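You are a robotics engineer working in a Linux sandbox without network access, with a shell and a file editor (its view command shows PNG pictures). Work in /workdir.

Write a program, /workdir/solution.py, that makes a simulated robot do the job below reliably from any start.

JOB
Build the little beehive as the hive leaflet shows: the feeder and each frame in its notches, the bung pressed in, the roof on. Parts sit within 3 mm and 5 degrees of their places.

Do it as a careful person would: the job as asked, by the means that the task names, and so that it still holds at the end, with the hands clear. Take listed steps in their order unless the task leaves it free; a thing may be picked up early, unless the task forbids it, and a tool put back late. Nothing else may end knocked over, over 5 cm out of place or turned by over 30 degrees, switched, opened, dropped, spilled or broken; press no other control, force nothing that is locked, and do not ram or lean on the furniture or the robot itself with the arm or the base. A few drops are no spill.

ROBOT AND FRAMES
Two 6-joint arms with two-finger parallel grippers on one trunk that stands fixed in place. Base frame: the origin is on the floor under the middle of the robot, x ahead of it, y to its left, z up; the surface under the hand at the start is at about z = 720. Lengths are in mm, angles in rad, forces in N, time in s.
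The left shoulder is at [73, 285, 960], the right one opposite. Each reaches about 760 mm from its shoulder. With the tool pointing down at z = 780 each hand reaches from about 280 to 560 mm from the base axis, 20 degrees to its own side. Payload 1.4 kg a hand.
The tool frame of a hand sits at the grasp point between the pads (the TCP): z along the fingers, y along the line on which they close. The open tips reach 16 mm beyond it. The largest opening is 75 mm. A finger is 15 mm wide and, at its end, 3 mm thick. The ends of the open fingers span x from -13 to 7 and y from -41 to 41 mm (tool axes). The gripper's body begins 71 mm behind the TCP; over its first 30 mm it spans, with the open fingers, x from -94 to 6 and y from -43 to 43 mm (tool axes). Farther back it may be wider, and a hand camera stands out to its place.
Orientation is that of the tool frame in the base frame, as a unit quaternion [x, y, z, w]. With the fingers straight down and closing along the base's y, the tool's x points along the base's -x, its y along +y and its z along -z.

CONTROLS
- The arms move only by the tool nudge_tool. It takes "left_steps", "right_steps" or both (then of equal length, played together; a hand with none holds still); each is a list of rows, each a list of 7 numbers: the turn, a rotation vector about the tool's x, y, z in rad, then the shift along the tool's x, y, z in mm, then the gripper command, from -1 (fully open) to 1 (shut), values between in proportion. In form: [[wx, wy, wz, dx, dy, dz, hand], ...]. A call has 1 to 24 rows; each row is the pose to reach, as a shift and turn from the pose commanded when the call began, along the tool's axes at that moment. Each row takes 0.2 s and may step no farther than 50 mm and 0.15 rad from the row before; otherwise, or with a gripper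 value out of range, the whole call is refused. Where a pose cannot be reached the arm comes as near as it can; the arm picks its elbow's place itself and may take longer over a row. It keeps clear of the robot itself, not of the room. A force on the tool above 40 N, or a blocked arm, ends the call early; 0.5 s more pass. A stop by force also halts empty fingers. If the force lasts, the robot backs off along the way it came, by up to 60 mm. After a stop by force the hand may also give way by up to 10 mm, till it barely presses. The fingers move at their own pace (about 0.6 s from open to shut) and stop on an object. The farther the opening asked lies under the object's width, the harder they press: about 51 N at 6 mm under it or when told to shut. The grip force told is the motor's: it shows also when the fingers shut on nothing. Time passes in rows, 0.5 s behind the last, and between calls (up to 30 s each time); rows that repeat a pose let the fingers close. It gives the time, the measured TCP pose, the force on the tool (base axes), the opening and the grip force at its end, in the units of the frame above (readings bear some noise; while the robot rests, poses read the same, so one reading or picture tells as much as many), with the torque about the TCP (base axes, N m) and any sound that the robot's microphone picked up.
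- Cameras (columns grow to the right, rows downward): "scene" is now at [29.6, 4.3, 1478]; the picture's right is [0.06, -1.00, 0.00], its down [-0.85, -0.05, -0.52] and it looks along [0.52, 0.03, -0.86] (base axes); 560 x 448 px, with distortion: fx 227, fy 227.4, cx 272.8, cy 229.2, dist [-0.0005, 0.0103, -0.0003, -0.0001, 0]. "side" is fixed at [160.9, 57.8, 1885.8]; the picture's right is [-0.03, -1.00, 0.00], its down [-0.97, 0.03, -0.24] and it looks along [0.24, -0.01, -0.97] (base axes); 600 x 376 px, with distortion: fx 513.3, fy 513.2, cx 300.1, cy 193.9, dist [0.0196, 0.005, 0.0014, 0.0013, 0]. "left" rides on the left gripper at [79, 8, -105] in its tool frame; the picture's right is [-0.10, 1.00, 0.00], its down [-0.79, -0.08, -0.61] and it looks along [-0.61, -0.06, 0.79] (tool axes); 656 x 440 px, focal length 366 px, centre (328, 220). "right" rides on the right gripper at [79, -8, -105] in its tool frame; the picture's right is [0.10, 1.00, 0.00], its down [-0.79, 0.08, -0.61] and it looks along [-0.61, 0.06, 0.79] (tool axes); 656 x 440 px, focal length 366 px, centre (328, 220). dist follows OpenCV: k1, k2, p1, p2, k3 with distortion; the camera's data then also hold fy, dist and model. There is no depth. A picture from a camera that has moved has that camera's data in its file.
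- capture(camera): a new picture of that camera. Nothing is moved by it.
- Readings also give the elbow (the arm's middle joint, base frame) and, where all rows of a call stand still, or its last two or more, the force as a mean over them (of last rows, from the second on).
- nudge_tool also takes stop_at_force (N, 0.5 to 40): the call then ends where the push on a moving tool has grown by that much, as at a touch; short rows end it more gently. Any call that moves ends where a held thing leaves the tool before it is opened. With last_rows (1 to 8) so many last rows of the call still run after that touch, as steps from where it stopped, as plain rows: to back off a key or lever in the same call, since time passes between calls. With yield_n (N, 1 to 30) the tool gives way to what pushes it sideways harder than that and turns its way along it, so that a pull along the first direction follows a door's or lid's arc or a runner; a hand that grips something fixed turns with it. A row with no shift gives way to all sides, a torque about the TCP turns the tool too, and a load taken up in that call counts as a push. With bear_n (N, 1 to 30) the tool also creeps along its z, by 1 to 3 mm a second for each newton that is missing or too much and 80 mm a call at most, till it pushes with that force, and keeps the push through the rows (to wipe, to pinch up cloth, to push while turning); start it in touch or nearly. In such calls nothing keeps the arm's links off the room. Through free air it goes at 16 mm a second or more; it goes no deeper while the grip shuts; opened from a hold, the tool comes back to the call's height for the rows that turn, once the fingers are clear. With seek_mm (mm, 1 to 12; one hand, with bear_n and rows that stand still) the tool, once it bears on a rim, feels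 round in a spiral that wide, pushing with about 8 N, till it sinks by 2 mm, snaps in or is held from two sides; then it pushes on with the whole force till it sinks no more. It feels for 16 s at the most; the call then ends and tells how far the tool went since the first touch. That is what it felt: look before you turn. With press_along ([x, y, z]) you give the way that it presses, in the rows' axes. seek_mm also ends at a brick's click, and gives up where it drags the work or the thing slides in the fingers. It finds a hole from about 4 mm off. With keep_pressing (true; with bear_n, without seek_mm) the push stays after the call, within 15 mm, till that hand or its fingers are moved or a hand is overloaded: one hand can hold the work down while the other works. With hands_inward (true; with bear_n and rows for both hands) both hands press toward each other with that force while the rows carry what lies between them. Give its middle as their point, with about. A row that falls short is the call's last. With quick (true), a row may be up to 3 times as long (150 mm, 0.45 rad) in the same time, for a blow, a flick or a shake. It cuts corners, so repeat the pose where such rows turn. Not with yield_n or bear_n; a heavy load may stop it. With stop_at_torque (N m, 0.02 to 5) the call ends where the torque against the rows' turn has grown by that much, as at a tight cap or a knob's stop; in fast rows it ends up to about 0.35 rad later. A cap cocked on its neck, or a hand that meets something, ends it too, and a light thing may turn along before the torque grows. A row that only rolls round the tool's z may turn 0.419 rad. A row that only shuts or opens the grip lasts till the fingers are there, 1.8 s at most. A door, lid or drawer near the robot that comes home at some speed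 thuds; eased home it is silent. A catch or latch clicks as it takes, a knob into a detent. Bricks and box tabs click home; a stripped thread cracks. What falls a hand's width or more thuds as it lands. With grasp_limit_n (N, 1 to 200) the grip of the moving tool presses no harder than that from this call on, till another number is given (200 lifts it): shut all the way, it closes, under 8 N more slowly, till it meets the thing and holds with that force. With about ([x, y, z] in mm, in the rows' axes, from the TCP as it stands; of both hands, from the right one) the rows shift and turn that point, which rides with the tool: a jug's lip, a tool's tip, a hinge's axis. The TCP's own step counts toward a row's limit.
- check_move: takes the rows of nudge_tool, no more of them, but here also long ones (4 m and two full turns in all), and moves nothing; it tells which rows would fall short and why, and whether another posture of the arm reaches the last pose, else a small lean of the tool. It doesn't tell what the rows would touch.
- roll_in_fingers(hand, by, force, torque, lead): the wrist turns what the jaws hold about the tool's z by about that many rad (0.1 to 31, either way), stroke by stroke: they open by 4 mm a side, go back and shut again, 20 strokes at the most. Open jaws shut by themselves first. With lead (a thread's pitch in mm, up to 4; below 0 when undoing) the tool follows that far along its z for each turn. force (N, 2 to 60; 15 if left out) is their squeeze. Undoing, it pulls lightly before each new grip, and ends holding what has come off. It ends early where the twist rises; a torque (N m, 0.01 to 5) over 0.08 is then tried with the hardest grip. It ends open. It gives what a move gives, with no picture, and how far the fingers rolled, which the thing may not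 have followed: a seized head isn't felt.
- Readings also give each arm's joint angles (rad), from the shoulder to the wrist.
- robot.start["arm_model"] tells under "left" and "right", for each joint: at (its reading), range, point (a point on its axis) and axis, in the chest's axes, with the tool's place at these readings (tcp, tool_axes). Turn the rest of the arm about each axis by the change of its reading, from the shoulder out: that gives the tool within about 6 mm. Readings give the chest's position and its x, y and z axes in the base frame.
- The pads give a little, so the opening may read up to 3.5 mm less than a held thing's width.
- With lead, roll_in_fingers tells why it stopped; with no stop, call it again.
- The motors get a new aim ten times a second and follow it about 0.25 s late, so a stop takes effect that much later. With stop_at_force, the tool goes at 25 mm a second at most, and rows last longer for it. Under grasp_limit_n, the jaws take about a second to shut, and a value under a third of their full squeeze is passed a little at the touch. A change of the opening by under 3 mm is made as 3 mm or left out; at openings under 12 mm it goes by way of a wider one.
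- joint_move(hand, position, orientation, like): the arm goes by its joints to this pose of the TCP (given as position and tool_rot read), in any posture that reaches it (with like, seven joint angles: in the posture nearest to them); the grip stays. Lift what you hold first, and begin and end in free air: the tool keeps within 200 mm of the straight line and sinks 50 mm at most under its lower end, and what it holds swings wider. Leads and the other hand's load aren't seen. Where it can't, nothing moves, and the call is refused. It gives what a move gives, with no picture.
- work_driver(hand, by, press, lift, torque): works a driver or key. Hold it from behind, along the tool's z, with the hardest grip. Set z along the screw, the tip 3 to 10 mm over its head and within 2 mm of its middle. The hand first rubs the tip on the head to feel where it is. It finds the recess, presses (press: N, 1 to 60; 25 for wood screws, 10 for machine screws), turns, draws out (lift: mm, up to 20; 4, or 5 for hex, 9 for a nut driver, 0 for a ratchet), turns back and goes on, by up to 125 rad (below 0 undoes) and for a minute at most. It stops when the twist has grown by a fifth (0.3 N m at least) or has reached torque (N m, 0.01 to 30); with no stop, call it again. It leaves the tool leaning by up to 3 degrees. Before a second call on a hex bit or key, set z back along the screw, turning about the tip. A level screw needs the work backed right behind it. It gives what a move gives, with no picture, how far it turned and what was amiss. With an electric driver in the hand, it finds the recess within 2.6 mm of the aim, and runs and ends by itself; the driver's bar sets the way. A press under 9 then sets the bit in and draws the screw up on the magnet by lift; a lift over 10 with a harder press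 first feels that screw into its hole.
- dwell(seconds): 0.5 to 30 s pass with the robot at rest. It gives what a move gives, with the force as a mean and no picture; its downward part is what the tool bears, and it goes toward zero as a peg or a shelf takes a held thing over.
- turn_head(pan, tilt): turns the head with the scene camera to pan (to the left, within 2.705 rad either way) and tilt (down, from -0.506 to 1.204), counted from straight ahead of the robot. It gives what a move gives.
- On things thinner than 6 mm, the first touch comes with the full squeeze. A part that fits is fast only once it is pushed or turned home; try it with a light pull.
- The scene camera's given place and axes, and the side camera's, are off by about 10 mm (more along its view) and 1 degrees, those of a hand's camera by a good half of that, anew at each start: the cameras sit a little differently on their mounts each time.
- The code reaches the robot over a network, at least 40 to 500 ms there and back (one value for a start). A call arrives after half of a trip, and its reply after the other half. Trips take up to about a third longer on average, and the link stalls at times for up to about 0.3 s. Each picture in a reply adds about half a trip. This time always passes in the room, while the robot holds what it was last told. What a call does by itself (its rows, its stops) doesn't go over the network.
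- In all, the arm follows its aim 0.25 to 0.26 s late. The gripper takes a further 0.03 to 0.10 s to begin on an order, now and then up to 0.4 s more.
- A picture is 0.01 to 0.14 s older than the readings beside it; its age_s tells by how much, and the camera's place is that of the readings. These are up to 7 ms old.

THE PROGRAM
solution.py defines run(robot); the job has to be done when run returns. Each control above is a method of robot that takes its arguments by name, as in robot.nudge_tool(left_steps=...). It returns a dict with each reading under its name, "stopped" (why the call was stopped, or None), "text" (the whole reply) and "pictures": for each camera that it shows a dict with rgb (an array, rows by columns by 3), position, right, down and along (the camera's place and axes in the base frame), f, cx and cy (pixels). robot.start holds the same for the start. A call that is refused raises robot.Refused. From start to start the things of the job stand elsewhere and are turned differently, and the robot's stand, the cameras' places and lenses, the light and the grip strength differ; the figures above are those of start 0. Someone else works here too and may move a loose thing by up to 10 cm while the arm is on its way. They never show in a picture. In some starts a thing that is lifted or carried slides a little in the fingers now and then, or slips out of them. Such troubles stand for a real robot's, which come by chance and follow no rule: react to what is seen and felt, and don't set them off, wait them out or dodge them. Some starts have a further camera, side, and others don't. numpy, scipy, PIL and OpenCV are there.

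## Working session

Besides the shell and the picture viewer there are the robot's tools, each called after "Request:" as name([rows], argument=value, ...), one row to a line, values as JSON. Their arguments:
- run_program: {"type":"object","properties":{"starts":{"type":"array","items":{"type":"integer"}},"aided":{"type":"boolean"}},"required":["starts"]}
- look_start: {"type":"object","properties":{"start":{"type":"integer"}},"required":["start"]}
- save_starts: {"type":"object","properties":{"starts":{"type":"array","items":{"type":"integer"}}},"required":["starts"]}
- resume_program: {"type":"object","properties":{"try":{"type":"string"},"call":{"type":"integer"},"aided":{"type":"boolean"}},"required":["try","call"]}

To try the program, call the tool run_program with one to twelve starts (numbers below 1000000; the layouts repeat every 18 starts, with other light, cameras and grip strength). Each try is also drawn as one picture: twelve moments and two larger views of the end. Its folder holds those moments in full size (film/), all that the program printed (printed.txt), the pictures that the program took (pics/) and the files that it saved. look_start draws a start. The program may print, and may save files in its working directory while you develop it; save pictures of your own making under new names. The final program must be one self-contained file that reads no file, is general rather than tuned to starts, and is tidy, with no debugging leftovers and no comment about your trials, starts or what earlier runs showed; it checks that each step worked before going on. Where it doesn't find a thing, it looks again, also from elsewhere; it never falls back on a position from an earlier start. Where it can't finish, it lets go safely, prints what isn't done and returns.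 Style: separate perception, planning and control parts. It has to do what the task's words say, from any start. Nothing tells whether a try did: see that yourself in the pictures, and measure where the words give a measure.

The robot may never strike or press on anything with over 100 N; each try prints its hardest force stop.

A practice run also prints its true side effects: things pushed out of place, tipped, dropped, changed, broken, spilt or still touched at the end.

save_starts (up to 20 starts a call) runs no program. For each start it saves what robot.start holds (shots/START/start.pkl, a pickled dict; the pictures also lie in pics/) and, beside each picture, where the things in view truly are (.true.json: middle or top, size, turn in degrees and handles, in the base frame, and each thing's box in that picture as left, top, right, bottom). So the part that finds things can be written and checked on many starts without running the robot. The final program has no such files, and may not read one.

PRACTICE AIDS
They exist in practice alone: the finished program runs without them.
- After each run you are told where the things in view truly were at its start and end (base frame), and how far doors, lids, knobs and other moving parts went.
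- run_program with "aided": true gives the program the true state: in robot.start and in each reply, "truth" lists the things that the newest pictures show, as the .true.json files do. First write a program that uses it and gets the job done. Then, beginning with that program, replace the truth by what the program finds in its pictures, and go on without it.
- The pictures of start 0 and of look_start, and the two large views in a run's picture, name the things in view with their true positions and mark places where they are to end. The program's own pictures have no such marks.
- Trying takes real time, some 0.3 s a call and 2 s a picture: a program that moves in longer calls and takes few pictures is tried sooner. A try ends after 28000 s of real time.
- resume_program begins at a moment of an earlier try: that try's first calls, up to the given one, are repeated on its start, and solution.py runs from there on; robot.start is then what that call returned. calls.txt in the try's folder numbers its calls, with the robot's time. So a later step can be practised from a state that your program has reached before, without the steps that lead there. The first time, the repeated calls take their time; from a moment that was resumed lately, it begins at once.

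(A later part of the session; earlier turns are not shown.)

```bash
cd /workdir; cat src/h_moves.py src/i_views.py src/j_arms.py
```

```text
# ======================================================================================
# Planning II: which hand takes a part how, and where it changes its grip on the way
# ======================================================================================

APPROACH = 55.0


def offset_of(name, A, B):
    """How far the corners of a part lie apart in two poses, at most."""
    part = part_of(name)
    corners = apply(A, part.body.corners)
    return min(np.linalg.norm(corners - apply(B @ T, part.body.corners), axis=1).max() for T in part.alike)


def misfit(world, name):
    """How far a part's middle lies beside its place, and how far its corners lie above it."""
    seat, part = SEATS[name], part_of(name)
    T = inverse(world.pose(seat.base) @ seat.place) @ world.pose(name)
    T = min((T @ alike for alike in part.alike), key=lambda T: abs(yaw_of(T)))
    return (np.linalg.norm((apply(T, part.body.middle) - part.body.middle)[:2]),
            (apply(T, part.body.corners) - part.body.corners)[:, 2].max())


def free_height(part, T, bodies):
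    """How far a part must rise from T to be clear of the things round it."""
    heights = np.arange(20.0, 140.0, 5.0)
    gaps = distances(apply(T, part.skin) + heights[:, None, None] * UP, bodies, 12.0).min(1)
    return heights[np.argmax(gaps >= min(gaps.max(), 12.0) - 0.5)]


def handover_poses(part):
    """Poses of a part in free air, where both hands can reach it."""
    faces = [turn("x", a) for a in (0, 90, 180, 270)] + [turn("y", a) for a in (90, 270)]
    return [shift(400, 0, 1030) @ turn("z", yaw) @ turn("x", tilt) @ face @ pose(-part.body.middle)
            for yaw in range(0, 360, 30) for tilt in (0, 30, -30) for face in faces]


def resting_poses(world, name, bodies):
    """Free places where a part can be set down upright, to be taken anew."""
    part, poses = part_of(name), []
    yaws = [turn("z", yaw) for yaw in range(0, 360, 30)]
    if name == "crown" and "box" in world.holder:
        return [world.pose("box") @ shift(z=BOX_HEIGHT) @ yaw for yaw in yaws]
    if name == "slide":
        return poses
    wide = name in ("box", "roof")
    floor = world.pose("floor")
    for x, y in itertools.product((-150, -80, 0), (320, 390) if wide else (-500, -430, -170, -80, 80)):
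        for yaw in yaws:
            T = floor @ shift(x, y, BOARD - TABLE if wide else 0) @ yaw @ part.rests[0]
            if distances(apply(shift(z=16) @ T, part.skin), bodies, 15.0).min() > 14:
                poses.append(T)
    return poses


@functools.lru_cache(maxsize=None)
def pair_cost(giving, taking):
    """Cost of one hand joining the other on a part; infinite where they would touch."""
    balls = arm_balls(round(taking.opening))
    balls = balls[balls[:, 0] == 6]
    bodies = [gripper_body(round(giving.opening)), gripper_body(round(giving.width))]
    bodies += [body for link, body in LINK_BODIES if link == 6]
    poses = [inverse(giving.T @ shift(z=-a)) @ taking.T @ shift(z=-b) for a, b in ((0, 0), (0, 20), (0, 50), (20, 0), (50, 0))]
    gaps = distances(apply(np.array(poses), balls[:, 1:4]), [(body, pose()) for body in bodies], balls[:, 4] + 20)
    least = (gaps - balls[:, 4]).min()
    return np.inf if least < 6 else (20 - least) / 14


class Stop:
    """A pose of a part on its way, where a hand takes it or lets it go, and the pose near it that is clear of all."""

    def __init__(self, T, clear=None, in_air=False):
        self.T, self.clear, self.in_air = T, T if in_air else clear, in_air


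Leg = collections.namedtuple("Leg", "hand grasp start end")


class Itinerary:
    """Finds the cheapest way to bring a part to one of several goals; the first grasp may come askew.

    Costs are first reckoned from reach alone. Clearance is only checked for the way that looks
    best, over and over, until that way proves free."""

    def __init__(self, world, name, goals, askew=0, shunned=()):
        self.world, self.name, self.part, self.askew = world, name, part_of(name), askew
        self.holder = world.holder[name] if world.holder[name] in SIDE else None
        self.grasps = list(self.part.grasps)
        self.least_margin, self.least_gap = (0.0, 0.0) if self.holder else (0.06, 1.2)
        if self.holder:
            width = world.width[self.holder]
            near = min(self.grasps, key=lambda g: abs(g.width - width) + gap(g.T, inverse(world.value[name]))[0])
            self.grasps.append(Grasp(inverse(world.value[name]), near.width, near.opening, 0.0))
        self.bodies = obstacles(world, world.pile(name))
        self.stops, self.costs, self.checked = [], {hand: [] for hand in SIDE}, set()
        self.add([Stop(world.pose(name) @ turn("z", askew)), *goals])
        self.goals = np.arange(1, len(self.stops))
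        self.pairs = np.zeros((len(self.grasps),) * 2)
        for hand, grasp in shunned:
            if grasp in self.grasps:
                self.costs[hand][0, self.grasps.index(grasp)] += 1.0

    def add(self, stops):
        tools = np.array([stop.T for stop in stops])[:, None] @ np.array([grasp.T for grasp in self.grasps])
        for hand in SIDE:
            space = Space(self.world, hand, ())
            q, margin = space.solve(tools)
            margin = np.minimum(margin, space.solve(tools @ shift(z=-APPROACH))[1])
            cost = 4 * np.maximum(0.3 - margin, 0) + 0.1 * q[..., 4] ** 2 + 0.03 * q[..., 5] ** 2
            cost = np.where(margin > self.least_margin, cost + 0.5 * np.array([g.cost for g in self.grasps]), np.inf)
            self.costs[hand] = np.vstack([*self.costs[hand], *cost])
        self.stops += stops

    def check(self, s, hand, g):
        """Works out the true cost of a grasp at a stop, and of the next cheapest ones there too."""
        stop, costs = self.stops[s], self.costs[hand][s]
        if stop.clear is None:
            stop.clear = shift(z=free_height(self.part, stop.T, self.bodies)) @ stop.T
        askew = 0 if s else self.askew
        around = Space(self.world, hand, self.bodies)
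        itself = Space(self.world, hand, self.bodies + [(self.part.body, stop.T @ turn("z", -askew))] * (self.name != "bung"))
        for k in [g, *[k for k in np.argsort(costs) if (s, hand, k) not in self.checked and k != g][:5]]:
            self.checked.add((s, hand, k))
            if np.isfinite(costs[k]):
                grasp = self.grasps[k].turned(askew)
                T = stop.T @ grasp.T
                coming = itself.solve(np.array([T @ shift(z=-d) for d in (0, 10, 22, 36, APPROACH)]))[0]
                rising, margin = around.solve(np.array([blend(stop.T, stop.clear, t) for t in (0.3, 0.6, 1)]) @ grasp.T)
                least = min(itself.clearance(coming, grasp.opening, 8.0).min(), around.clearance(rising, grasp.width, 8.0).min())
                free = least > self.least_gap and margin.min() > self.least_margin
                costs[k] += 0.15 * max(6 - least, 0) + 2 * max(0.2 - margin.min(), 0) if free else np.inf

    def arms_meet(self, s, giver, g, taker, k):
        stop, width = self.stops[s], self.grasps[k].opening
        space = Space(self.world, giver, ())
        links = link_poses(space.base, space.solve(stop.T @ self.grasps[g].T)[0])
        space = Space(self.world, taker, [(body, links[link]) for link, body in LINK_BODIES])
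        tools = np.array([stop.T @ self.grasps[k].T @ shift(z=-d) for d in (0, APPROACH)])
        return space.clearance(space.solve(tools)[0], width).min() < 12

    def cheapest(self, changes):
        """The best way with so many changes of grip, as legs: (hand, grasp, stop it is brought to)."""
        in_air = np.array([stop.in_air for stop in self.stops])
        usable = np.arange(len(self.stops)) > self.goals[-1]
        ways = {hand: [(self.costs[hand][s, g], [(hand, g, s)])
                       for g, s in enumerate(self.goals[self.costs[hand][self.goals].argmin(0)])] for hand in SIDE}
        for _ in range(changes):
            longer = {hand: [(np.inf, [])] * len(self.grasps) for hand in SIDE}
            for giver, taker in itertools.product(SIDE, SIDE):
                taking = self.costs[taker] + [cost for cost, _ in ways[taker]]
                stops = np.flatnonzero(usable & (~in_air | (giver != taker)) & np.isfinite(taking.min(1) + self.costs[giver].min(1)))
                grips = np.flatnonzero(np.isfinite(taking[stops]).any(0))
                if len(stops):
                    total = (self.costs[giver][stops, :, None] + taking[np.ix_(stops, grips)][:, None]
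                             + np.where(in_air[stops, None, None], self.pairs[:, grips], 0.5))
                    for g, options in enumerate(total.transpose(1, 0, 2)):
                        s, k = np.unravel_index(options.argmin(), options.shape)
                        if options[s, k] < longer[giver][g][0]:
                            longer[giver][g] = (options[s, k], [(giver, g, stops[s])] + ways[taker][grips[k]][1])
            ways = longer
        if self.holder:
            return ways[self.holder][-1]
        return min(((cost + self.costs[hand][0, g], legs) for hand in SIDE for g, (cost, legs) in enumerate(ways[hand])),
                   key=lambda way: way[0])

    def proves_free(self, legs):
        starts = [None if self.holder else 0] + [s for _, _, s in legs]
        for (giver, g, s), (taker, k, _) in zip(legs, legs[1:]):
            if self.stops[s].in_air and ("pairs", g) not in self.checked:
                self.checked.add(("pairs", g))
                self.pairs[g] = [pair_cost(self.grasps[g], other) for other in self.grasps]
                return False
        unchecked = [(s, hand, g) for (hand, g, end), start in zip(legs, starts) for s in (start, end)
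                     if s is not None and (s, hand, g) not in self.checked]
        for entry in unchecked:
            if entry not in self.checked:
                self.check(*entry)
        for (giver, g, s), (taker, k, _) in zip(legs, legs[1:]):
            if not unchecked and self.stops[s].in_air and self.arms_meet(s, giver, g, taker, k):
                self.costs[taker][s, k] = np.inf
                return False
        return not unchecked

    def plan(self, most_changes=2):
        for changes in range(most_changes + 1):
            if changes == 1:
                self.add([Stop(T) for T in resting_poses(self.world, self.name, self.bodies)]
                         + [Stop(T, in_air=True) for T in handover_poses(self.part)])
            for _ in range(400):
                cost, legs = self.cheapest(changes)
                if not np.isfinite(cost):
                    break
                if self.proves_free(legs):
                    self.cost = cost
                    return [Leg(hand, self.grasps[g].turned(0 if k else self.askew), self.stops[start], self.stops[s])
                            for k, ((hand, g, s), start) in enumerate(zip(legs, [0] + [s for _, _, s in legs]))]
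        return None


def plan_legs(world, name, shunned=()):
    """The legs of a part's way to its seat; None where there is no way."""
    seat = SEATS[name]
    place = world.pose(seat.base) @ seat.place
    goals = [Stop(place @ T, place @ seat.hover @ T) for T in part_of(name).alike]
    turnable = name in ("crown", "roof") and world.holder[name] not in SIDE
    for askew in (0, 15, -15, 30, -30, 42, -42) if turnable else (0,):
        legs = Itinerary(world, name, goals, askew, shunned).plan()
        if legs:
            return legs
    return None
# ======================================================================================
# Planning III: where to look from
# ======================================================================================

FIELD, FIELD_CELL = np.array([0.84, 0.54]), 0.04


@functools.lru_cache(maxsize=None)
def free_field(hand):
    """Map of the directions in which a hand's camera sees past its open fingers."""
    slopes = np.dstack(np.meshgrid(*[np.arange(-half, half, FIELD_CELL) for half in FIELD], indexing="ij"))
    rays = np.dstack([slopes + FIELD_CELL / 2, np.ones(slopes.shape[:2])])
    mount = CAMERA_MOUNT[hand]
    hidden = gripper_body(round(OPEN_WIDTH)).hides(apply(mount, 400 * rays.reshape(-1, 3)), mount[:3, 3], grow=3.0)
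    return np.pad(~hidden.reshape(slopes.shape[:2]), 1)


def in_field(hand, cameras, points):
    """Which points lie in the free part of the picture, for one camera pose or many."""
    seen, field = apply(inverse(cameras), points), free_field(hand)
    cells = np.clip((seen[..., :2] / np.maximum(seen[..., 2:], 1) + FIELD) / FIELD_CELL + 1, 0, np.subtract(field.shape, 1))
    return field[cells[..., 0].astype(int), cells[..., 1].astype(int)]


def unblocked(world, hand, eye, points, subjects=()):
    """Which points neither the other arm nor any thing but the subjects hides from the eye."""
    hidden = np.zeros(len(points), bool)
    for body, T in scenery(world, subjects) + arm_bodies(world, OTHER[hand]):
        hidden |= body.hides(apply(inverse(T), points), apply(inverse(T), eye), start=2.5)
    return ~hidden


class Wish:
    """What a picture is to show: points with weights, seen from about so far and along about this direction,
    though not along the earlier ones. The subjects are the parts that the points lie on; the arm is to avoid
    some bodies beside those that are there now."""

    def __init__(self, points, distance, direction, subjects=(), earlier=(), weights=None, avoid=()):
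        self.points, self.distance, self.direction = points, distance, unit(np.array(direction, float))
        self.subjects, self.earlier, self.avoid = subjects, earlier, list(avoid)
        self.weights = np.full(len(points), 1 / len(points)) if weights is None else weights / weights.sum()
        self.middle = self.weights @ points

    @classmethod
    def of(cls, world, name, distance, direction, earlier=()):
        skin = part_of(name).skin
        return cls(apply(world.pose(name), skin[::1 + len(skin) // 60]), distance, direction, [name], earlier)


def viewpoint(world, hand, wish):
    """The posture whose picture suits the wish best; None if there is none."""
    space, mount = Space.now(world, hand), world.value[hand, "mount"]
    space.bodies += wish.avoid
    angles = np.array(list(itertools.product(range(-135, 136, 15), range(20, -71, -10), (0, -25, 25, -50, 50))))
    turns = np.tile(np.eye(4), (len(angles), 1, 1))
    turns[:, :3, :3] = Rotation.from_euler("ZYX", angles, degrees=True).as_matrix()
    aims = list(itertools.product((1.0, 1.25, 1.55), (-0.3, -0.12)))
    tools = np.concatenate([pose(wish.middle) @ turns @ DOWN @ pose(-apply(mount, unit([0, slope, 1]) * wish.distance * k))
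                            for k, slope in aims])
    farther = np.repeat([k for k, _ in aims], len(turns))
    q, margin = space.solve(tools)
    cameras, farther, q, margin = (a[margin > 0.08] for a in (tools @ mount, farther, q, margin))
    rays = unit(wish.middle - cameras[:, :3, 3])
    framed = in_field(hand, cameras, wish.points)
    cost = (4 * (1 - rays @ wish.direction) + 1.5 * (farther - 1) + 2 * np.maximum(0.3 - margin, 0)
            + 0.15 * q[:, 4] ** 2 + 0.1 * q[:, 5] ** 2 + 0.0003 * travel(q, world.posture(hand))
            + 5 * (~framed @ wish.weights))
    for other in wish.earlier:
        cost += 1.5 * np.exp((rays @ other - 1) / 0.06)
    order, best = np.argsort(cost)[:1200], (np.inf, None)
    for batch in np.array_split(order, 1 + len(order) // 40):
        if not len(batch) or cost[batch[0]] > best[0] - 0.3:
            break
        for k in batch[space.clearance(q[batch], world.width[hand]) > 26][:4]:
            hidden = framed[k] & ~unblocked(world, hand, cameras[k, :3, 3], wish.points, wish.subjects)
            best = min(best, (cost[k] + 4 * (hidden @ wish.weights), q[k]), key=lambda option: option[0])
    return best[1]
# ======================================================================================
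# Control I: moving the arms and the fingers
# ======================================================================================

MOST_ROWS = 24
EMPTY = 4.0  # fingers that shut to less than this hold nothing
STIFFNESS = np.array([80.0, 80.0, 80.0, 10.0, 10.0, 10.0])  # N m per rad
FRICTION = np.radians([0.15, 0.3, 0.15, 0.2, 0.2, 0.2])  # how far each joint trails its command


class Mishap(Exception):
    """Something did not go as planned; the step is taken up anew from what is then seen."""


class Astray(Mishap):
    """The hive is not where it was believed to be."""


def grip_command(width):
    return float(np.clip(1 - 2 * width / OPEN_WIDTH, -1, 1))


class Arms:
    """Sends the arms to true poses. The commands lead the soft joints by what load and friction take away."""

    def __init__(self, robot, world):
        self.robot, self.world = robot, world
        self.grip = {hand: -1.0 for hand in SIDE}
        self._take(robot.start)
        self.aim = {hand: self._aim_at(hand, world.reading[hand]) for hand in SIDE}

    def _take(self, reply):
        self.reply = reply
        for hand in SIDE:
            self.world.read(hand, pose(reply[f"{hand}_position"], Rotation.from_quat(reply[f"{hand}_tool_rot"]).as_matrix()))
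            self.world.width[hand] = float(reply[f"{hand}_width"])

    def _aim_at(self, hand, reading):
        """The pose to command so that the joints come to read so."""
        links = link_poses(shoulder(hand), reading)
        sag = (gravity_torques(links, *self.world.load[hand]) - gravity_torques(links)) / STIFFNESS
        return link_poses(shoulder(hand), np.clip(reading - sag, JOINT_LOW, JOINT_HIGH))[-1]

    def _nudge(self, hand, aims):
        """One call through these aims; gives why it stopped early, or None."""
        twists = [to_twist(inverse(self.aim[hand]) @ aim) for aim in aims]
        rows = [[*map(float, v[3:]), *map(float, v[:3]), self.grip[hand]] for v in twists]
        try:
            self._take(self.robot.nudge_tool(**{f"{hand}_steps": rows}))
        except self.robot.Refused as refusal:
            raise Mishap(f"a move of the {hand} arm was refused: {refusal}")
        self.aim[hand] = aims[-1]
        return self.reply["stopped"]

    def _play(self, hand, aims, step):
        """Passes through finely spaced aims, `step` mm a row."""
        while len(aims):
            rows, last, k = [], self.aim[hand], 0
            while k < len(aims) and len(rows) < MOST_ROWS:
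                ahead = [max(mm / step, degrees / min(7.5, 0.22 * step)) for mm, degrees in
                         (gap(last, aim) for aim in aims[k:k + 40])]
                if ahead[0] > 1:
                    last = blend(last, aims[k], 0.95 / ahead[0])
                else:
                    k += next((n for n, size in enumerate(ahead) if size > 1), len(ahead))
                    last = aims[k - 1]
                rows.append(last)
            aims = aims[k:]
            stopped = self._nudge(hand, rows)
            if stopped:
                return stopped
        return None

    def _follow(self, hand, postures, step, touching=False):
        """Passes through true postures. In free air, where the arm comes to rest also corrects its next commands."""
        readings = [self.world.reading[hand]] + [self.world.reading_for(hand, q) for q in postures]
        drag = np.clip(readings[-1] - readings[-3:][0], -FRICTION, FRICTION)
        stopped = self._play(hand, [self._aim_at(hand, reading + drag) for reading in readings[1:]], step)
        if stopped or not touching:
            felt = self._aim_at(hand, self.world.reading[hand] + drag)
            self.aim[hand] = blend(self.aim[hand], felt, 0.5 if gap(self.aim[hand], felt)[0] < 5 else 1.0)
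        if stopped:
            raise Mishap(f"the {hand} arm was {stopped}")

    def go(self, hand, posture, opening=None):
        """Goes to a posture by a free route; the fingers may change their opening on the way."""
        space = Space.now(self.world, hand)
        route = space.route(self.world.posture(hand), posture, max(self.world.width[hand], opening or 0))
        if route is None:
            raise Mishap(f"no free route for the {hand} arm")
        for number, (a, b) in enumerate(zip(route, route[1:]), 2):
            if opening and number == len(route):
                self.grip[hand] = grip_command(opening)
            self._follow(hand, space.sweep(a, b, 8.0)[1:], 30.0 if space.load else 42.0)
            if gap(self.world.pose(hand), space.tool(b))[0] > 25:
                raise Mishap(f"the {hand} arm fell short on its route")

    def line(self, hand, tool, step=20.0, touching=False, weight=None):
        """Goes straight to a tool pose. With a weight (kg), the hand first takes so much of its part's weight;
        less than none presses the part down."""
        start = self.world.pose(hand)
        if weight is not None:
            self.world.bear(hand, weight)
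        shares = np.linspace(0, 1, 2 + int(max(gap(start, tool)) / 5))[weight is None:]
        postures = joint_angles(self.world.value[hand, "base"], np.array([blend(start, tool, share) for share in shares]))
        self._follow(hand, postures, step, touching)

    def bear(self, hand, weight):
        self.line(hand, self.world.pose(hand), step=12.0, touching=True, weight=weight)

    def stray(self, hand, tool, back, points):
        """How far points that ride with the tool lie from their places at a tool pose: across `back`, and along it."""
        error = apply(self.world.pose(hand), points) - apply(tool, points)
        along = error @ back
        return np.linalg.norm(error - np.outer(along, back), axis=1).max(), along.mean()

    def line_up(self, hand, tool, back, points, tolerance, tries=4):
        """Goes to a tool pose in free air, over and over till the points lie in line with their places."""
        for _ in range(tries):
            across, along = self.stray(hand, tool, back, points)
            if across < tolerance and abs(along) < 2.5:
                break
            self.line(hand, tool)

    def park(self, hand, others=()):
        posture = parking(self.world, hand, others)
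        if travel(self.world.posture(hand), posture) > 40:
            self.go(hand, posture)

    def make_way(self, hand, others):
        """Parks an arm if it is in the way of these postures of the other."""
        space = Space(self.world, OTHER[hand], arm_bodies(self.world, hand))
        if space.clearance(others, OPEN_WIDTH, 60.0).min() < 55:
            self.park(hand, others)

    def fingers(self, hand, width):
        """Sets the opening; 0 shuts the fingers on what lies between them."""
        self.grip[hand] = grip_command(width)
        self._nudge(hand, [self.aim[hand]] * 3)
        for _ in range(3):
            before = self.world.width[hand]
            if abs(before - width) < 2.0 or width == 0 and self.reply[f"{hand}_grasp_force"] > 25:
                break
            self._nudge(hand, [self.aim[hand]])
            if abs(self.world.width[hand] - before) < 0.4:
                break
```

```bash
cd /workdir; cat src/k_eyes.py src/l_scout.py
```

```text
# ======================================================================================
# Perception IV: pictures from the hand cameras, and what they tell of known parts
# ======================================================================================

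FAIR_FIT, SURE_FIT = 0.55, 0.7
LANDMARKS = ("floor", "box", "stock", "rack")


class Eyes:
    def __init__(self, robot, world):
        self.robot, self.world = robot, world

    def shoot(self, hand):
        picture = Picture(self.robot.capture(camera=hand)["pictures"][hand])
        self.world.read(hand, picture.told_pose @ inverse(CAMERA_MOUNT[hand]))
        picture.lens = self.world.value[hand, "lens"].copy()
        return picture

    def see_fingers(self, hand, picture):
        """Learns how the camera sits on its hand."""
        fingers = finger_outline(round(self.world.width[hand], 1))
        match = fit_body(picture, fingers, *self.world.in_camera(hand, hand), starts=300)
        if match.score > 0.65:
            self.world.take_match(hand, hand, match, picture.lens)

    def see(self, hand, picture, name, need=FAIR_FIT, doubts=(), loose=None):
        """Fits a part where it is believed to be; tells if it is there, or None where too little of it shows.

        While it fits poorly, ever greater doubts are tried: about the part, or about a loose one that carries it."""
        world, loose, screens = self.world, loose or name, View(self.world, hand, picture).screens(name)
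        T, covariance = world.in_camera(hand, name)
        best, needed = fit_body(picture, part_of(name).body, T, covariance, screens), 0.0
        if best.count < 20:
            return None
        A = adjoint(inverse(world.pose(name)) @ world.pose(loose))
        for doubt in doubts:
            if best.score < SURE_FIT:
                match = fit_body(picture, part_of(name).body, T, covariance + A @ doubt @ A.T, screens, starts=300)
                if match.count > 0.6 * best.count and match.score > best.score + 0.04:
                    best, needed = match, doubt
        if best.score > need:
            world.doubt(loose, needed)
            world.take_match(hand, name, best, picture.lens)
        return bool(best.score > need)

    def see_held(self, hand, picture, name):
        """Fits a held part, which may have slid between the pads or swung about them."""
        grip = inverse(self.world.value[name])
        little, *more = (doubt_about(grip, (mm, 0.1, mm), (0.2, degrees, 0.2)) for mm, degrees in ((1, 1.5), (5, 8), (12, 20)))
        self.world.doubt(name, little)
        return self.see(hand, picture, name, 0.5, more)

    def see_base(self, hand, picture, name):
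        """Fits a part of the hive; the crown lies loose on the box, and the floor on the table."""
        loose = name if name == "crown" else "floor"
        self.world.doubt(loose, spread((0.3, 0.3, 0), (0, 0, 0.1)))
        return self.see(hand, picture, name, FAIR_FIT, [spread((5, 5, 0), (0, 0, 2))], loose)

    def see_landmark(self, hand, picture, but=()):
        """Pins the camera's pose down by the large resting part that shows best."""
        view, world = View(self.world, hand, picture), self.world
        sizes = {name: len(Outline(picture, part_of(name).body, view.back @ world.pose(name), view.screens(name)))
                 for name in LANDMARKS if name in world.holder and name not in but and world.holder[name] not in SIDE}
        for name in sorted(sizes, key=sizes.get, reverse=True):
            if sizes[name] > 80 and self.see(hand, picture, name, 0.62):
                break

    def spot(self, hand, picture, name, zone, need):
        """Finds a large part in one picture, however little is known of the camera's pose."""
        world, rest = self.world, shift(z=TABLE if name == "floor" else BOARD)
        sightings = search([View(world, hand, picture)], name, [rest], *zone, fits=4)
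        sightings = [s for s in sightings if name not in world.holder or gap(s.T, world.pose(name))[1] < 15]
        if not sightings or sightings[0].rating < need:
            return False
        best = sightings[0]
        if not picture.inside(picture.project(apply(best.match.T, part_of(name).body.corners))).mean() > 0.8:
            return False
        if name not in world.holder:
            level = shift(*best.T[:2, 3]) @ turn("z", yaw_of(best.T)) @ rest
            world.put(name, level, spread((60, 60, 0.3), (0.1, 0.1, 10)))
        world.take_match(hand, name, best.match, picture.lens)
        return True
# ======================================================================================
# Control II: taking the cameras round to find the parts
# ======================================================================================

# Corners of each hand's side of the table, from the middle of the hive's floor.
ZONES = {"left": ((-230, 190), (220, 520)), "right": ((-250, -610), (190, -70))}
HOMES = {"crown": "right", "feeder": "right", "slide": "right", "bung": "right", "box": "left", "roof": "left"}


def middle_of(world, name):
    return apply(world.pose(name), part_of(name).body.middle)


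def around(point, reach):
    return point[:2] - reach, point[:2] + reach


def grid(low, high, z, step=35.0):
    xs, ys = (np.linspace(low[k], high[k], 2 + int((high[k] - low[k]) / step)) for k in (0, 1))
    return np.array([(x, y, z) for x in xs for y in ys])


def lying_poses(name):
    levels = (BOARD,) if name == "stock" else (TABLE, BOARD)
    return [shift(z=z) @ rest for rest in part_of(name).rests for z in levels]


def stands_out(sightings, lead):
    """Whether the best sighting fits well, and better by so much than any other guess."""
    rivals = [s.weight for s in sightings if s.differs(sightings[0])]
    return bool(sightings) and sightings[0].rating > 0.58 and sightings[0].weight > max(rivals + [0]) + max(lead, 3)


class Scout:
    def __init__(self, world, arms, eyes):
        self.world, self.arms, self.eyes = world, arms, eyes
        self.last_seen = {}

    def place_camera(self, hand, wish):
        posture = viewpoint(self.world, hand, wish)
        if posture is None:
            raise Mishap(f"the {hand} camera has no place to look from")
        self.arms.go(hand, posture, None if self.world.held(hand) else OPEN_WIDTH)

    def view_of(self, hand, wish):
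        self.place_camera(hand, wish)
        picture = self.eyes.shoot(hand)
        self.eyes.see_landmark(hand, picture, wish.subjects)
        return View(self.world, hand, picture)

    def zone(self, hand):
        return [self.world.pose("floor")[:2, 3] + corner for corner in ZONES[hand]]

    def anchor(self, hand):
        """Finds the hive's floor, and learns from it how the hand and its camera truly stand."""
        world, known = self.world, "floor" in self.world.holder
        for k, guess in enumerate(((480, 20), (590, 0), (390, 20), (480, -60), (590, 70), (500, 120), (500, -120))):
            middle = world.pose("floor")[:2, 3] - (20, 0) if known else np.array(guess)
            points = grid(middle - (130, 170), middle + (130, 170), TABLE + DECK)
            self.place_camera(hand, Wish(points, 400, (0.45 + 0.1 * k, -0.2 * SIDE[hand], -1), ["floor"]))
            picture = self.eyes.shoot(hand)
            self.eyes.see_fingers(hand, picture)
            zone = around(middle, 90) if known else ((300, -200), (720, 200))
            if self.eyes.spot(hand, picture, "floor", zone, max(0.66 - 0.03 * k - 0.1 * known, 0.5)):
                return
        raise Mishap("the hive's floor is not to be seen")

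    def open_table(self, zone):
        """Points just over the table, where a part could lie."""
        points = grid(*zone, BOARD + 8)
        return points[distances(points, scenery(self.world), 5.0) > 0]

    def next_view(self, hand, zone, views):
        """A view of that stretch of the zone which the views so far have shown least."""
        points = self.open_table(zone)
        shown = np.reshape([view.shows(points) & (np.linalg.norm(points - view.eye, axis=1) < 600) for view in views],
                           (len(views), len(points)))
        weights = np.exp(-((points[:, None] - points) ** 2).sum(2) / (2 * 120.0 ** 2)) * 0.15 ** shown.sum(0)
        k = weights.sum(1).argmax()
        earlier = [unit(points[k] - view.eye) for view, showed in zip(views, shown[:, k]) if showed]
        slant = np.clip((points[k, 0] - 250) / 500, 0.1, 0.7)
        return self.view_of(hand, Wish(points, 370, (slant, 0, -1), (), earlier, np.sqrt(weights[k]) * weights[k] ** 0.3))

    def tour(self, hand, views, share):
        """Adds views of a hand's side of the table till they show so much of it."""
        zone, views = self.zone(hand), list(views)
        points = self.open_table(zone)
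        while len(views) < 2 or len(views) < 5 and np.any([view.shows(points) for view in views], 0).mean() < share:
            views.append(self.next_view(hand, zone, views))
        return views

    def sight(self, name, views, zone, guesses=()):
        return self.believe(name, search(views, name, lying_poses(name), *zone, guesses))

    def believe(self, name, sightings):
        """Believes the best of a part's sightings, if it is any good; gives them all."""
        self.world.forget(name)
        if sightings and sightings[0].rating > 0.5:
            best = sightings[0]
            doubt = best.covariance + doubt_about(part_of(name).body.middle, 2.5, 0.8)
            self.world.put(name, inverse(self.world.pose("floor")) @ best.T, doubt, on="floor")
        return sightings

    def settle(self, name, hand, views, zone, sightings):
        """Looks from ever new places till one sighting of a part stands out; tells if one does."""
        world, views, sights = self.world, list(views), []
        for _ in range(7):
            if stands_out(sightings, 15 - 4 * len(sights)):
                return True
            if name in world.holder and len(sights) < (4 if sightings[0].rating > 0.58 else 1):
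                views.append(self.view_of(hand, Wish.of(world, name, 170 + part_of(name).body.radius, (1, 0, -1), sights)))
                sights.append(unit(middle_of(world, name) - views[-1].eye))
            else:
                zone, sights = self.zone(hand), []
                views.append(self.next_view(hand, zone, views))
            sightings = self.sight(name, views[-7:], zone, [s.T for s in sightings[:3]])
        world.forget(name)
        return False

    def lose(self, name):
        self.last_seen[name] = middle_of(self.world, name)
        self.world.forget(name)

    def find(self, name):
        """Looks for a part round where it was last seen, then all over the table."""
        home = HOMES.get(name, "right")
        places = [(hand, self.zone(hand)) for hand in (home, OTHER[home])]
        if name in self.last_seen:
            point = self.last_seen[name]
            places.insert(0, ("left" if point[1] > 0 else "right", around(point, 140)))
        for hand, zone in places:
            self.arms.park(OTHER[hand])
            views = [self.next_view(hand, zone, [])]
            views.append(self.next_view(hand, zone, views))
            if self.settle(name, hand, views, zone, self.sight(name, views, zone)):
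                return
        raise Mishap(f"the {name} is not to be seen")

    def find_rack(self):
        """Finds the rack with its frames; gives the views of that side of the table."""
        world, zone = self.world, self.zone("right")
        middle = world.pose("floor")[:2, 3] + (-100, -300)
        points = np.vstack([grid(middle - (100, 160), middle + (100, 160), z, 50) for z in (BOARD, BOARD + 85)])
        for lean in (0.0, 0.4, -0.4):
            picture = self.view_of("right", Wish(points, 370, (0.6, lean, -0.8))).picture
            if self.eyes.spot("right", picture, "stock", zone, FAIR_FIT):
                break
        views = self.tour("right", [View(world, "right", picture)], 0.93)
        sightings = self.sight("stock", views, zone, [world.pose("stock")] if "stock" in world.holder else [])
        if not self.settle("stock", "right", views, zone, sightings):
            raise Mishap("the rack of frames is not to be seen")
        world.put("rack", pose(), spread(0.3, 0.05), on="stock")
        world.forget("stock")
        for name, y in zip(FRAMES, NOTCHES):
            world.put(name, shift(0, y, RACK_LEDGE), spread((1.5, 0.7, 0.3), 0.7), on="rack", holder="rack")
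        return views

    def survey(self):
        """Finds the floor, the rack and as many of the parts as show."""
        world = self.world
        for hand in SIDE:
            self.arms.park(hand)
        self.anchor("left")
        self.view_of("left", Wish(apply(world.pose("floor"), PARTS["floor"].body.corners), 300, (0.7, -0.3, -0.7)))
        views = {"left": self.tour("left", [], 0.8)}
        self.arms.park("left")
        self.anchor("right")
        views["right"] = self.find_rack()
        hung = {"feeder": [world.pose("rack") @ shift(0, NOTCHES[5], RACK_LEDGE)]}
        found = {name: self.sight(name, views[hand], self.zone(hand), hung.get(name, ())) for name, hand in HOMES.items()}
        world.surveyed = True
        for name, hand in HOMES.items():
            if not stands_out(found[name], 15):
                self.arms.park(OTHER[hand])
                self.settle(name, hand, views[hand], self.zone(hand), found[name])
```

```bash
cd /workdir; cat src/m_hands.py src/n_job.py; cat dev_rec.py dev_seed.py v/config.py
```

```text
# ======================================================================================
# Control III: taking, passing on and fitting parts
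# ======================================================================================

FINGERTIPS = np.array([(x, y, 15.0) for x in (-10, 5) for y in (-15, 15)])
BLOCKED = 4.5  # mm that a hand stays behind its goal when something is in its way
TOUCH = 0.15  # kg with which a part is held against its seat
PRESSES = (1.2, 2.0, 2.0, 2.7, 2.7)  # kg with which a tight part is pressed home


class Handler:
    def __init__(self, world, arms, eyes, scout):
        self.world, self.arms, self.eyes, self.scout = world, arms, eyes, scout

    def go_to(self, hand, tool, opening=None):
        posture, margin = Space.now(self.world, hand).solve(tool)
        if margin < -0.05:
            raise Mishap(f"the {hand} arm cannot reach its goal")
        self.arms.go(hand, posture, opening)

    def tool_for(self, name, T):
        """The pose of the hand that brings its part to T."""
        return T @ inverse(self.world.value[name])

    def back_off(self, hand):
        self.arms.line(hand, self.world.pose(hand) @ shift(z=-APPROACH))

    # ---- taking

    def confirm(self, hand, name):
        """Looks at a part once more before it is taken; tells if it still lies where it was believed to."""
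        world, before = self.world, self.world.pose(name)
        picture = self.eyes.shoot(hand)
        self.eyes.see_landmark(hand, picture, [name])
        if world.holder[name] in SIDE:
            if not self.eyes.see_held(hand, picture, name):
                raise Mishap(f"the {name} is not seen in the other hand")
            return True
        world.doubt(name, doubt_about(part_of(name).body.middle, 1.5, 1.0))
        if not self.eyes.see(hand, picture, name, SURE_FIT, [lying_doubt(part_of(name), before, 5, 5)]):
            views, zone = [View(world, hand, picture)], around(middle_of(world, name), 130)
            sightings = search(views, name, lying_poses(name), *zone, [before])
            if not sightings or sightings[0].rating < 0.5 or offset_of(name, sightings[0].T, before) > 6:
                self.scout.believe(name, sightings)
                self.scout.settle(name, hand, views, zone, sightings)
                return False
            self.eyes.see(hand, picture, name, 0.45)
        return offset_of(name, world.pose(name), before) < 12

    def take(self, hand, name, grasp):
        """Grips a part; tells if it did, or if the part was found elsewhere and a new plan is needed."""
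        world, arms, giver = self.world, self.arms, self.world.holder[name]
        self.go_to(hand, world.pose(name) @ grasp.coming @ shift(z=-APPROACH), grasp.opening)
        if abs(world.width[hand] - grasp.opening) > 2.5:
            arms.fingers(hand, grasp.opening)
        if not self.confirm(hand, name):
            return False
        tool = world.pose(name) @ grasp.coming
        back = -tool[:3, 2]
        arms.line_up(hand, tool @ shift(z=-min(grasp.depth + 4, APPROACH - 6)), back, FINGERTIPS, 2.0)
        for left in np.arange(0, grasp.depth - 5, 16)[::-1]:
            arms.line(hand, tool @ shift(z=-left), step=7.0, touching=True)
            if arms.stray(hand, tool, back, FINGERTIPS)[1] > left + BLOCKED + 1:
                self.back_off(hand)
                raise Mishap(f"the {hand} fingers met something on their way to the {name}")
        arms.line_up(hand, tool, back, FINGERTIPS, 2.0, tries=2)
        arms.fingers(hand, 0)
        if grasp.askew:
            world.put(name, world.pose(name) @ turn("z", grasp.askew), doubt_about(grasp.T, 6, 3))
        if not -4.5 < world.width[hand] - grasp.width < 3.5:
            arms.fingers(hand, grasp.opening)
            self.back_off(hand)
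            world.doubt(name, doubt_about(grasp.T, 5, 5))
            raise Mishap(f"the {hand} fingers did not close on the {name} as they should")
        if giver in SIDE:
            arms.bear(giver, 0.0)
        world.hand_to(name, hand, doubt_about(grasp.T, (0.7, 4, 0.7), (4, 1.5, 4)))
        world.take_fact(hand, name, inverse(grasp.T), doubt_about(grasp.T, (20, 0.7, 20), (1, 20, 1)))
        if giver in SIDE:
            arms.bear(hand, part_of(name).mass)
            arms.fingers(giver, min(world.width[giver] + 20, OPEN_WIDTH))
            self.back_off(giver)
        return True

    def check_load(self, hand, base=None):
        """Feels and looks how the held part lies in the fingers now, and where its base is."""
        name = self.world.held(hand)
        if self.world.width[hand] < EMPTY:
            raise Mishap(f"the {name} has slipped out of the {hand} hand")
        picture = self.eyes.shoot(hand)
        base_seen = base and self.eyes.see_base(hand, picture, base)
        if self.eyes.see_held(hand, picture, name) is False:
            raise Mishap(f"the {name} is not seen in the {hand} hand")
        return base_seen

    def lift(self, hand, rise):
        """Takes the held part's weight and moves it by `rise`, out from among the things round it."""
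        mass = part_of(self.world.held(hand)).mass
        self.arms.line(hand, pose(rise) @ self.world.pose(hand), step=14.0, weight=mass)
        self.check_load(hand)

    # ---- letting go

    def release(self, hand, opening, holder, doubt):
        world = self.world
        self.arms.bear(hand, 0.0)
        world.hand_to(world.held(hand), holder, doubt)
        self.arms.fingers(hand, opening)
        world.strain(hand, False)
        self.back_off(hand)

    def set_down(self, hand, grasp, stop):
        """Puts the held part down on the way, to be taken anew."""
        name = self.world.held(hand)
        self.go_to(hand, self.tool_for(name, stop.clear))
        self.check_load(hand)
        self.arms.line(hand, self.tool_for(name, shift(z=8) @ stop.T))
        self.arms.line(hand, self.tool_for(name, shift(z=-2) @ stop.T), step=5.0, touching=True)
        self.arms.bear(hand, -TOUCH)
        self.release(hand, grasp.opening, None, doubt_about(part_of(name).body.middle, 2, 2))

    # ---- fitting

    def post_watcher(self, hand, name, tools):
        """Sets the free hand's camera where it sees the held part and its seat together; tells if it could."""
        world, seat, watcher = self.world, SEATS[name], OTHER[hand]
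        body, place = part_of(name).body, world.pose(seat.base) @ seat.place
        corners = itertools.product(*np.c_[body.low, body.high][:2], (seat.watched - 25, seat.watched + 40))
        postures = Space(world, hand, ()).solve(np.array(tools))[0]
        wish = Wish(apply(place, np.array(list(corners))), 150 + body.radius, (0.7, 0.5 * SIDE[hand], -0.6),
                    world.pile("floor") + [name], avoid=[body for q in postures for body in arm_bodies(world, hand, q)])
        try:
            self.scout.place_camera(watcher, wish)
        except Mishap:
            return False
        return True

    def look_at_seat(self, hand, watched):
        name = self.world.held(hand)
        base = SEATS[name].base
        seen = [self.check_load(hand, base)]
        if watched:
            picture = self.eyes.shoot(OTHER[hand])
            seen.append(self.eyes.see_base(OTHER[hand], picture, base))
            self.eyes.see(OTHER[hand], picture, name)
        if False in seen and True not in seen:
            raise Astray(f"the {base} is not where it was")

    def feel_way_in(self, hand, tools, points):
        """Moves through tool poses that may bring a touch; tells if nothing blocked the way."""
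        for tool in tools:
            self.arms.line(hand, tool, step=6.0, touching=True)
            if self.arms.stray(hand, tool, UP, points)[1] > BLOCKED + 2 * (tool is tools[-1]):
                return False
        return True

    def install(self, hand, grasp, stop):
        """Brings the held part into its place and lets it go there; tells if the other hand's camera watched."""
        world, arms, name = self.world, self.arms, self.world.held(hand)
        seat, part = SEATS[name], part_of(name)
        facing = inverse(world.pose(seat.base) @ seat.place) @ stop.T

        def tool(offset):
            return self.tool_for(name, world.pose(seat.base) @ seat.place @ offset @ facing)

        def corners():
            return apply(world.value[name], part.body.corners)

        def sits(across, height):
            self.look_at_seat(hand, watched)
            return np.all(np.less(misfit(world, name), (across, height)))

        self.go_to(hand, tool(seat.hover))
        watched = self.post_watcher(hand, name, [tool(pose()), tool(pose()) @ shift(z=-APPROACH - 15), tool(seat.hover)])
        self.look_at_seat(hand, watched)
        arms.line_up(hand, tool(seat.hover), UP, corners(), 3.5)
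        for _ in range(8):
            world.strain(hand, False)
            arms.line(hand, tool(seat.entry), step=14.0, weight=part.mass)
            self.look_at_seat(hand, watched)
            arms.line_up(hand, tool(seat.entry), UP, corners(), seat.play)
            if not self.feel_way_in(hand, [tool(step) for step in seat.steps], corners()):
                continue
            arms.bear(hand, -TOUCH)
            world.strain(hand, True)
            if seat.tight and sits(2.5, seat.tight + 2):
                for weight in (*PRESSES, TOUCH):
                    arms.bear(hand, -weight)
            if sits(2.0, 2.5):
                self.release(hand, grasp.opening, seat.base, doubt_about(part.body.middle, 1.2, 1.0))
                return watched
        world.strain(hand, False)
        arms.line(hand, tool(seat.entry), step=14.0, weight=part.mass)
        arms.line(hand, tool(seat.hover))
        raise Mishap(f"the {name} did not go into its place")
# ======================================================================================
# The job
# ======================================================================================

MOST_MISHAPS, MOST_STEPS = 4, 16


class Builder:
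    def __init__(self, robot):
        self.world = World()
        self.arms, self.eyes = Arms(robot, self.world), Eyes(robot, self.world)
        self.scout = Scout(self.world, self.arms, self.eyes)
        self.handler = Handler(self.world, self.arms, self.eyes, self.scout)

    def advance(self, name):
        """Plans the part's way from where it is now, and does the next thing on it; tells if that was the last."""
        world, handler = self.world, self.handler
        if name not in world.holder:
            self.scout.find(name)
        legs = plan_legs(world, name)
        if legs is None:
            raise Mishap(f"the {name} is out of reach")
        hand, grasp, start, end = legs[0]
        tools = np.array([start.T, end.T, end.clear]) @ grasp.T
        self.arms.make_way(OTHER[hand], Space(world, hand, ()).solve(np.vstack([tools, tools @ shift(z=-APPROACH)]))[0])
        if world.holder[name] != hand:
            if handler.take(hand, name, grasp):
                handler.lift(hand, start.clear[:3, 3] - start.T[:3, 3])
        elif len(legs) == 1:
            watched = handler.install(hand, grasp, end)
            return self.inspect([hand] + [OTHER[hand]] * watched, name)
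        elif end.in_air:
            handler.go_to(hand, end.T @ grasp.T)
            handler.check_load(hand)
            if handler.take(legs[1].hand, name, legs[1].grasp):
                handler.check_load(legs[1].hand)
        else:
            handler.set_down(hand, grasp, end)
        return False

    def inspect(self, hands, name):
        """Tells if a part is seen to sit in its place."""
        seen = False
        for hand in hands:
            picture = self.eyes.shoot(hand)
            self.eyes.see_base(hand, picture, SEATS[name].base)
            seen |= bool(self.eyes.see(hand, picture, name, doubts=[doubt_about(part_of(name).body.middle, 4, 4)]))
        return seen and max(misfit(self.world, name)) < 2.5

    def recover(self, mishap):
        """Brings the beliefs in line with what went wrong."""
        world = self.world
        for hand in SIDE:
            world.strain(hand, False)
            if world.held(hand):
                self.arms.fingers(hand, 0)
                if world.width[hand] < EMPTY:
                    self.scout.lose(world.held(hand))
                    world.bear(hand, 0.0)
            if not world.held(hand):
                self.arms.park(hand)

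    def fit(self, name):
        mishaps = 0
        for _ in range(MOST_STEPS):
            try:
                if self.advance(name):
                    return True
            except Mishap as mishap:
                print(mishap)
                mishaps += 1
                if mishaps == MOST_MISHAPS:
                    break
                self.recover(mishap)
        return False


def run(robot):
    builder = Builder(robot)
    builder.scout.survey()
    for name in SEATS:
        if not builder.fit(name):
            print("Not done:", name)
            break
    for hand in SIDE:
        builder.arms.park(hand)
# ---- development only: records every picture with the belief before it, and logs the steps
import pickle, time as _time, resource, traceback
_LOG=open('log.txt','w'); _TR=open('trace.txt','w'); _N=[0]; _T0=_time.time(); _R=[None]; _CALLS=[]
np.set_printoptions(precision=1,suppress=True,linewidth=200)
DEG=np.array([1,1,1,57.3,57.3,57.3])
_print=print
def log(*a): _print(*a,file=_LOG,flush=True)
def print(*a): log('PRINT',*a); _print(*a)
class _Rec:
    def __init__(s,r): s.r=r; s.start=r.start; s.calls=0; s.t=0; s.Refused=r.Refused; _R[0]=s; s.cmd={h:pose(r.start[h+'_position'],Rotation.from_quat(r.start[h+'_tool_rot']).as_matrix()) for h in SIDE}
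    def capture(s,**k):
        s.calls+=1; s.last=s.r.capture(**k); return s.last
    def __getattr__(s,n):
        def f(**k):
            s.calls+=1; r=getattr(s.r,n)(**k); s.t=r.get('t',s.t)
            extra=[l for l in r['text'].split('\n') if not l.startswith(('t:','left','right','chest','head')) and l.strip()]
            extra=[l[:130] for l in extra if not l.startswith('stopped')]
            if r.get('stopped') or extra: log('  NOTE',s.calls,(r['stopped'] or '')[:130],extra,r['left_force'],r['right_force'])
            for h in SIDE:
                if h+'_steps' in k:
                    M=pose(r[h+'_position'],Rotation.from_quat(r[h+'_tool_rot']).as_matrix()); v=k[h+'_steps'][-1]
                    s.cmd[h]=s.cmd[h]@from_twist(np.r_[v[3:6],v[:3]]) if not r.get('stopped') else M
                    C=s.cmd[h]; w=s.world; _CALLS.append((s.calls,h,C,M,w.held(h),w.load[h],np.array(r[h+'_force']),np.array(r[h+'_wrist_torque'])))
                    _print(s.calls,h[0],len(k[h+'_steps']),'t%.1f'%s.t,M[:3,3],'lead',C[:3,3]-M[:3,3],np.degrees(Rotation.from_matrix(C[:3,:3]@M[:3,:3].T).as_rotvec()),'F',np.array(r[h+'_force']),'w',r[h+'_width'],r[h+'_grasp_force'],'STOP'*bool(r.get('stopped')),file=_TR,flush=True)
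            return r
        return f
def _wrap(c,n,post):
    f=getattr(c,n)
    def g(self,*a,**k):
        r=f(self,*a,**k); post(self,r,*a,**k); return r
    setattr(c,n,g)
def _shot(self,p,hand):
    _N[0]+=1; r=self.robot.last; d=dict(r['pictures'][hand]); d['rgb']=cv2.imencode('.png',d['rgb'])[1]
    pickle.dump(dict(hand=hand,world=self.world.__dict__,data=d,truth=r.get('truth')),open('s%03d.pkl'%_N[0],'wb'))
    log('shot',_N[0],hand,'call',self.robot.calls,'t %.0f real %.0f cpu %.0f mem %d'%(self.robot.t,_time.time()-_T0,_time.process_time(),resource.getrusage(0).ru_maxrss/1000))
_wrap(Eyes,'shoot',_shot)
_wrap(Builder,'__init__',lambda s,r,robot: setattr(robot,'world',s.world))
_fit=fit_body; _M=[]
def fit_body(p,b,T,*a,**k): m=_fit(p,b,T,*a,**k); _M.append((m,T)); del _M[:-4]; return m
_see=Eyes.see
def _see2(s,h,p,n,*a,**k):
    _M.clear(); r=_see(s,h,p,n,*a,**k); m,T=max(_M,key=lambda x:x[0].score-.04*(x is not _M[0]))
    log('   see',n,r,'/'.join('%.2f'%x[0].score for x in _M),'n%d'%m.count,to_twist(inverse(T)@m.T)*DEG); return r
Eyes.see=_see2
_wrap(Eyes,'spot',lambda s,r,h,p,n,*a: log('   spot',n,r))
_search=search
def search(views,n,*a,**k):
    R=_search(views,n,*a,**k); log('  search',n,*['%.2f:%.0f(%d,%d,%d|%d/%d)'%(x.rating,x.weight,*apply(x.T,part_of(n).body.middle),yaw_of(x.T),tilt_of(x.T)) for x in R[:1]+[x for x in R if x.differs(R[0])][:2]]); return R
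_pl=plan_legs
def plan_legs(w,n,*a,**k):
    L=_pl(w,n,*a,**k); log('PLAN',n,L and ['%s%s w%d t%d a%d @%s'%(l.hand[0],'~'*l.end.in_air,l.grasp.width,tilt_of(l.end.T@l.grasp.T@DOWN),l.grasp.askew,(l.grasp.T@shift(z=8))[:3,3].round()) for l in L]); return L
_wrap(Arms,'fingers',lambda s,r,h,w,**k: log('  fingers',h,'%.0f'%w,s.world.width[h],s.reply[h+'_grasp_force'],s.reply[h+'_force']))
_wrap(Arms,'line_up',lambda s,r,h,T,b,P,*a,**k: log('  line_up',np.array(s.stray(h,T,b,P)),'call',s.robot.calls))
_wrap(Arms,'go',lambda s,r,h,q,*a: log('  go',h,s.world.pose(h)[:3,3],'call',s.robot.calls))
_wrap(Arms,'bear',lambda s,r,h,kg: log('  bear',kg,s.world.pose(h)[:3,3],s.reply[h+'_force'],'call',s.robot.calls))
_wrap(Handler,'feel_way_in',lambda s,r,h,T,P: log('  feel',r,np.array(s.arms.stray(h,T[-1],UP,P)),s.arms.reply[h+'_force'],'call',s.arms.robot.calls))
_mis=misfit
def misfit(w,n):
    r=_mis(w,n); T,C=w.relative(SEATS[n].base,n); log('  misfit',n,np.array(r),'sd',np.sqrt(np.diag(C))*DEG,T[:3,3]); return r
_run=run
def run(robot):
    try: _run(_Rec(robot))
    except Exception: log(traceback.format_exc()); _print('CRASH')
    pickle.dump(_CALLS,open('calls.pkl','wb'))
# ---- development only (aided runs): seeds the parts from the truth, and fits only some of them
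_TRUE=pickle.load(open('/workdir/v/truth18.pkl','rb')); _CFG={}; exec(open('/workdir/v/config.py').read(),_CFG)
def _layout(start):
    T={t['name']:np.array(t['middle'] if 'middle' in t else t['centre'],float) for t in start['truth']}
    key={'hive box':'box','hive roof':'roof','crown board':'crown','syrup feeder':'feeder','cork bung':'bung'}
    return int(np.argmin([sum(np.linalg.norm(T[k]-apply(P[n],PARTS[n].body.middle)) for k,n in key.items() if k in T) for P in _TRUE]))
_survey=Scout.survey
def _seeded(s):
    i=_layout(_R[0].start); P=_TRUE[i]; w=s.world; todo=_CFG['TODO'].get(i); log('LAYOUT',i,todo)
    for k in list(SEATS):
        if todo and k not in todo: del SEATS[k]
    if i in _CFG['SURVEY']: return _survey(s)
    for h in SIDE: s.arms.park(h)
    w.put('floor',P['floor'],spread((3,3,.3),(.1,.1,1)))
    for n in ('rack','box','roof','crown','feeder','slide','bung'): w.put(n,P[n],doubt_about(PARTS[n].body.middle,3,1 if n=='rack' else 2.5))
    for n,y in zip(FRAMES,NOTCHES): w.put(n,shift(0,y,RACK_LEDGE),spread((1.5,.7,.3),.7),on='rack',holder='rack')
    w.surveyed=True
    s.anchor('right'); s.view_of('right',Wish(apply(P['rack'],PARTS['stock'].body.corners),370,(.6,0,-.8))); s.arms.park('right')
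    s.anchor('left'); s.view_of('left',Wish(apply(P['box'],PARTS['box'].body.corners),350,(.6,0,-.8)))
Scout.survey=_seeded
TODO={0:['box','slide'],11:['box','slide'],3:['box','crown','bung','roof'],7:['box','crown','bung','roof'],9:['box','feeder','frame 1','frame 2'],16:['roof'],1:['bung']}
SURVEY=set()
PEEK={16:['roof'],1:['bung']}
```

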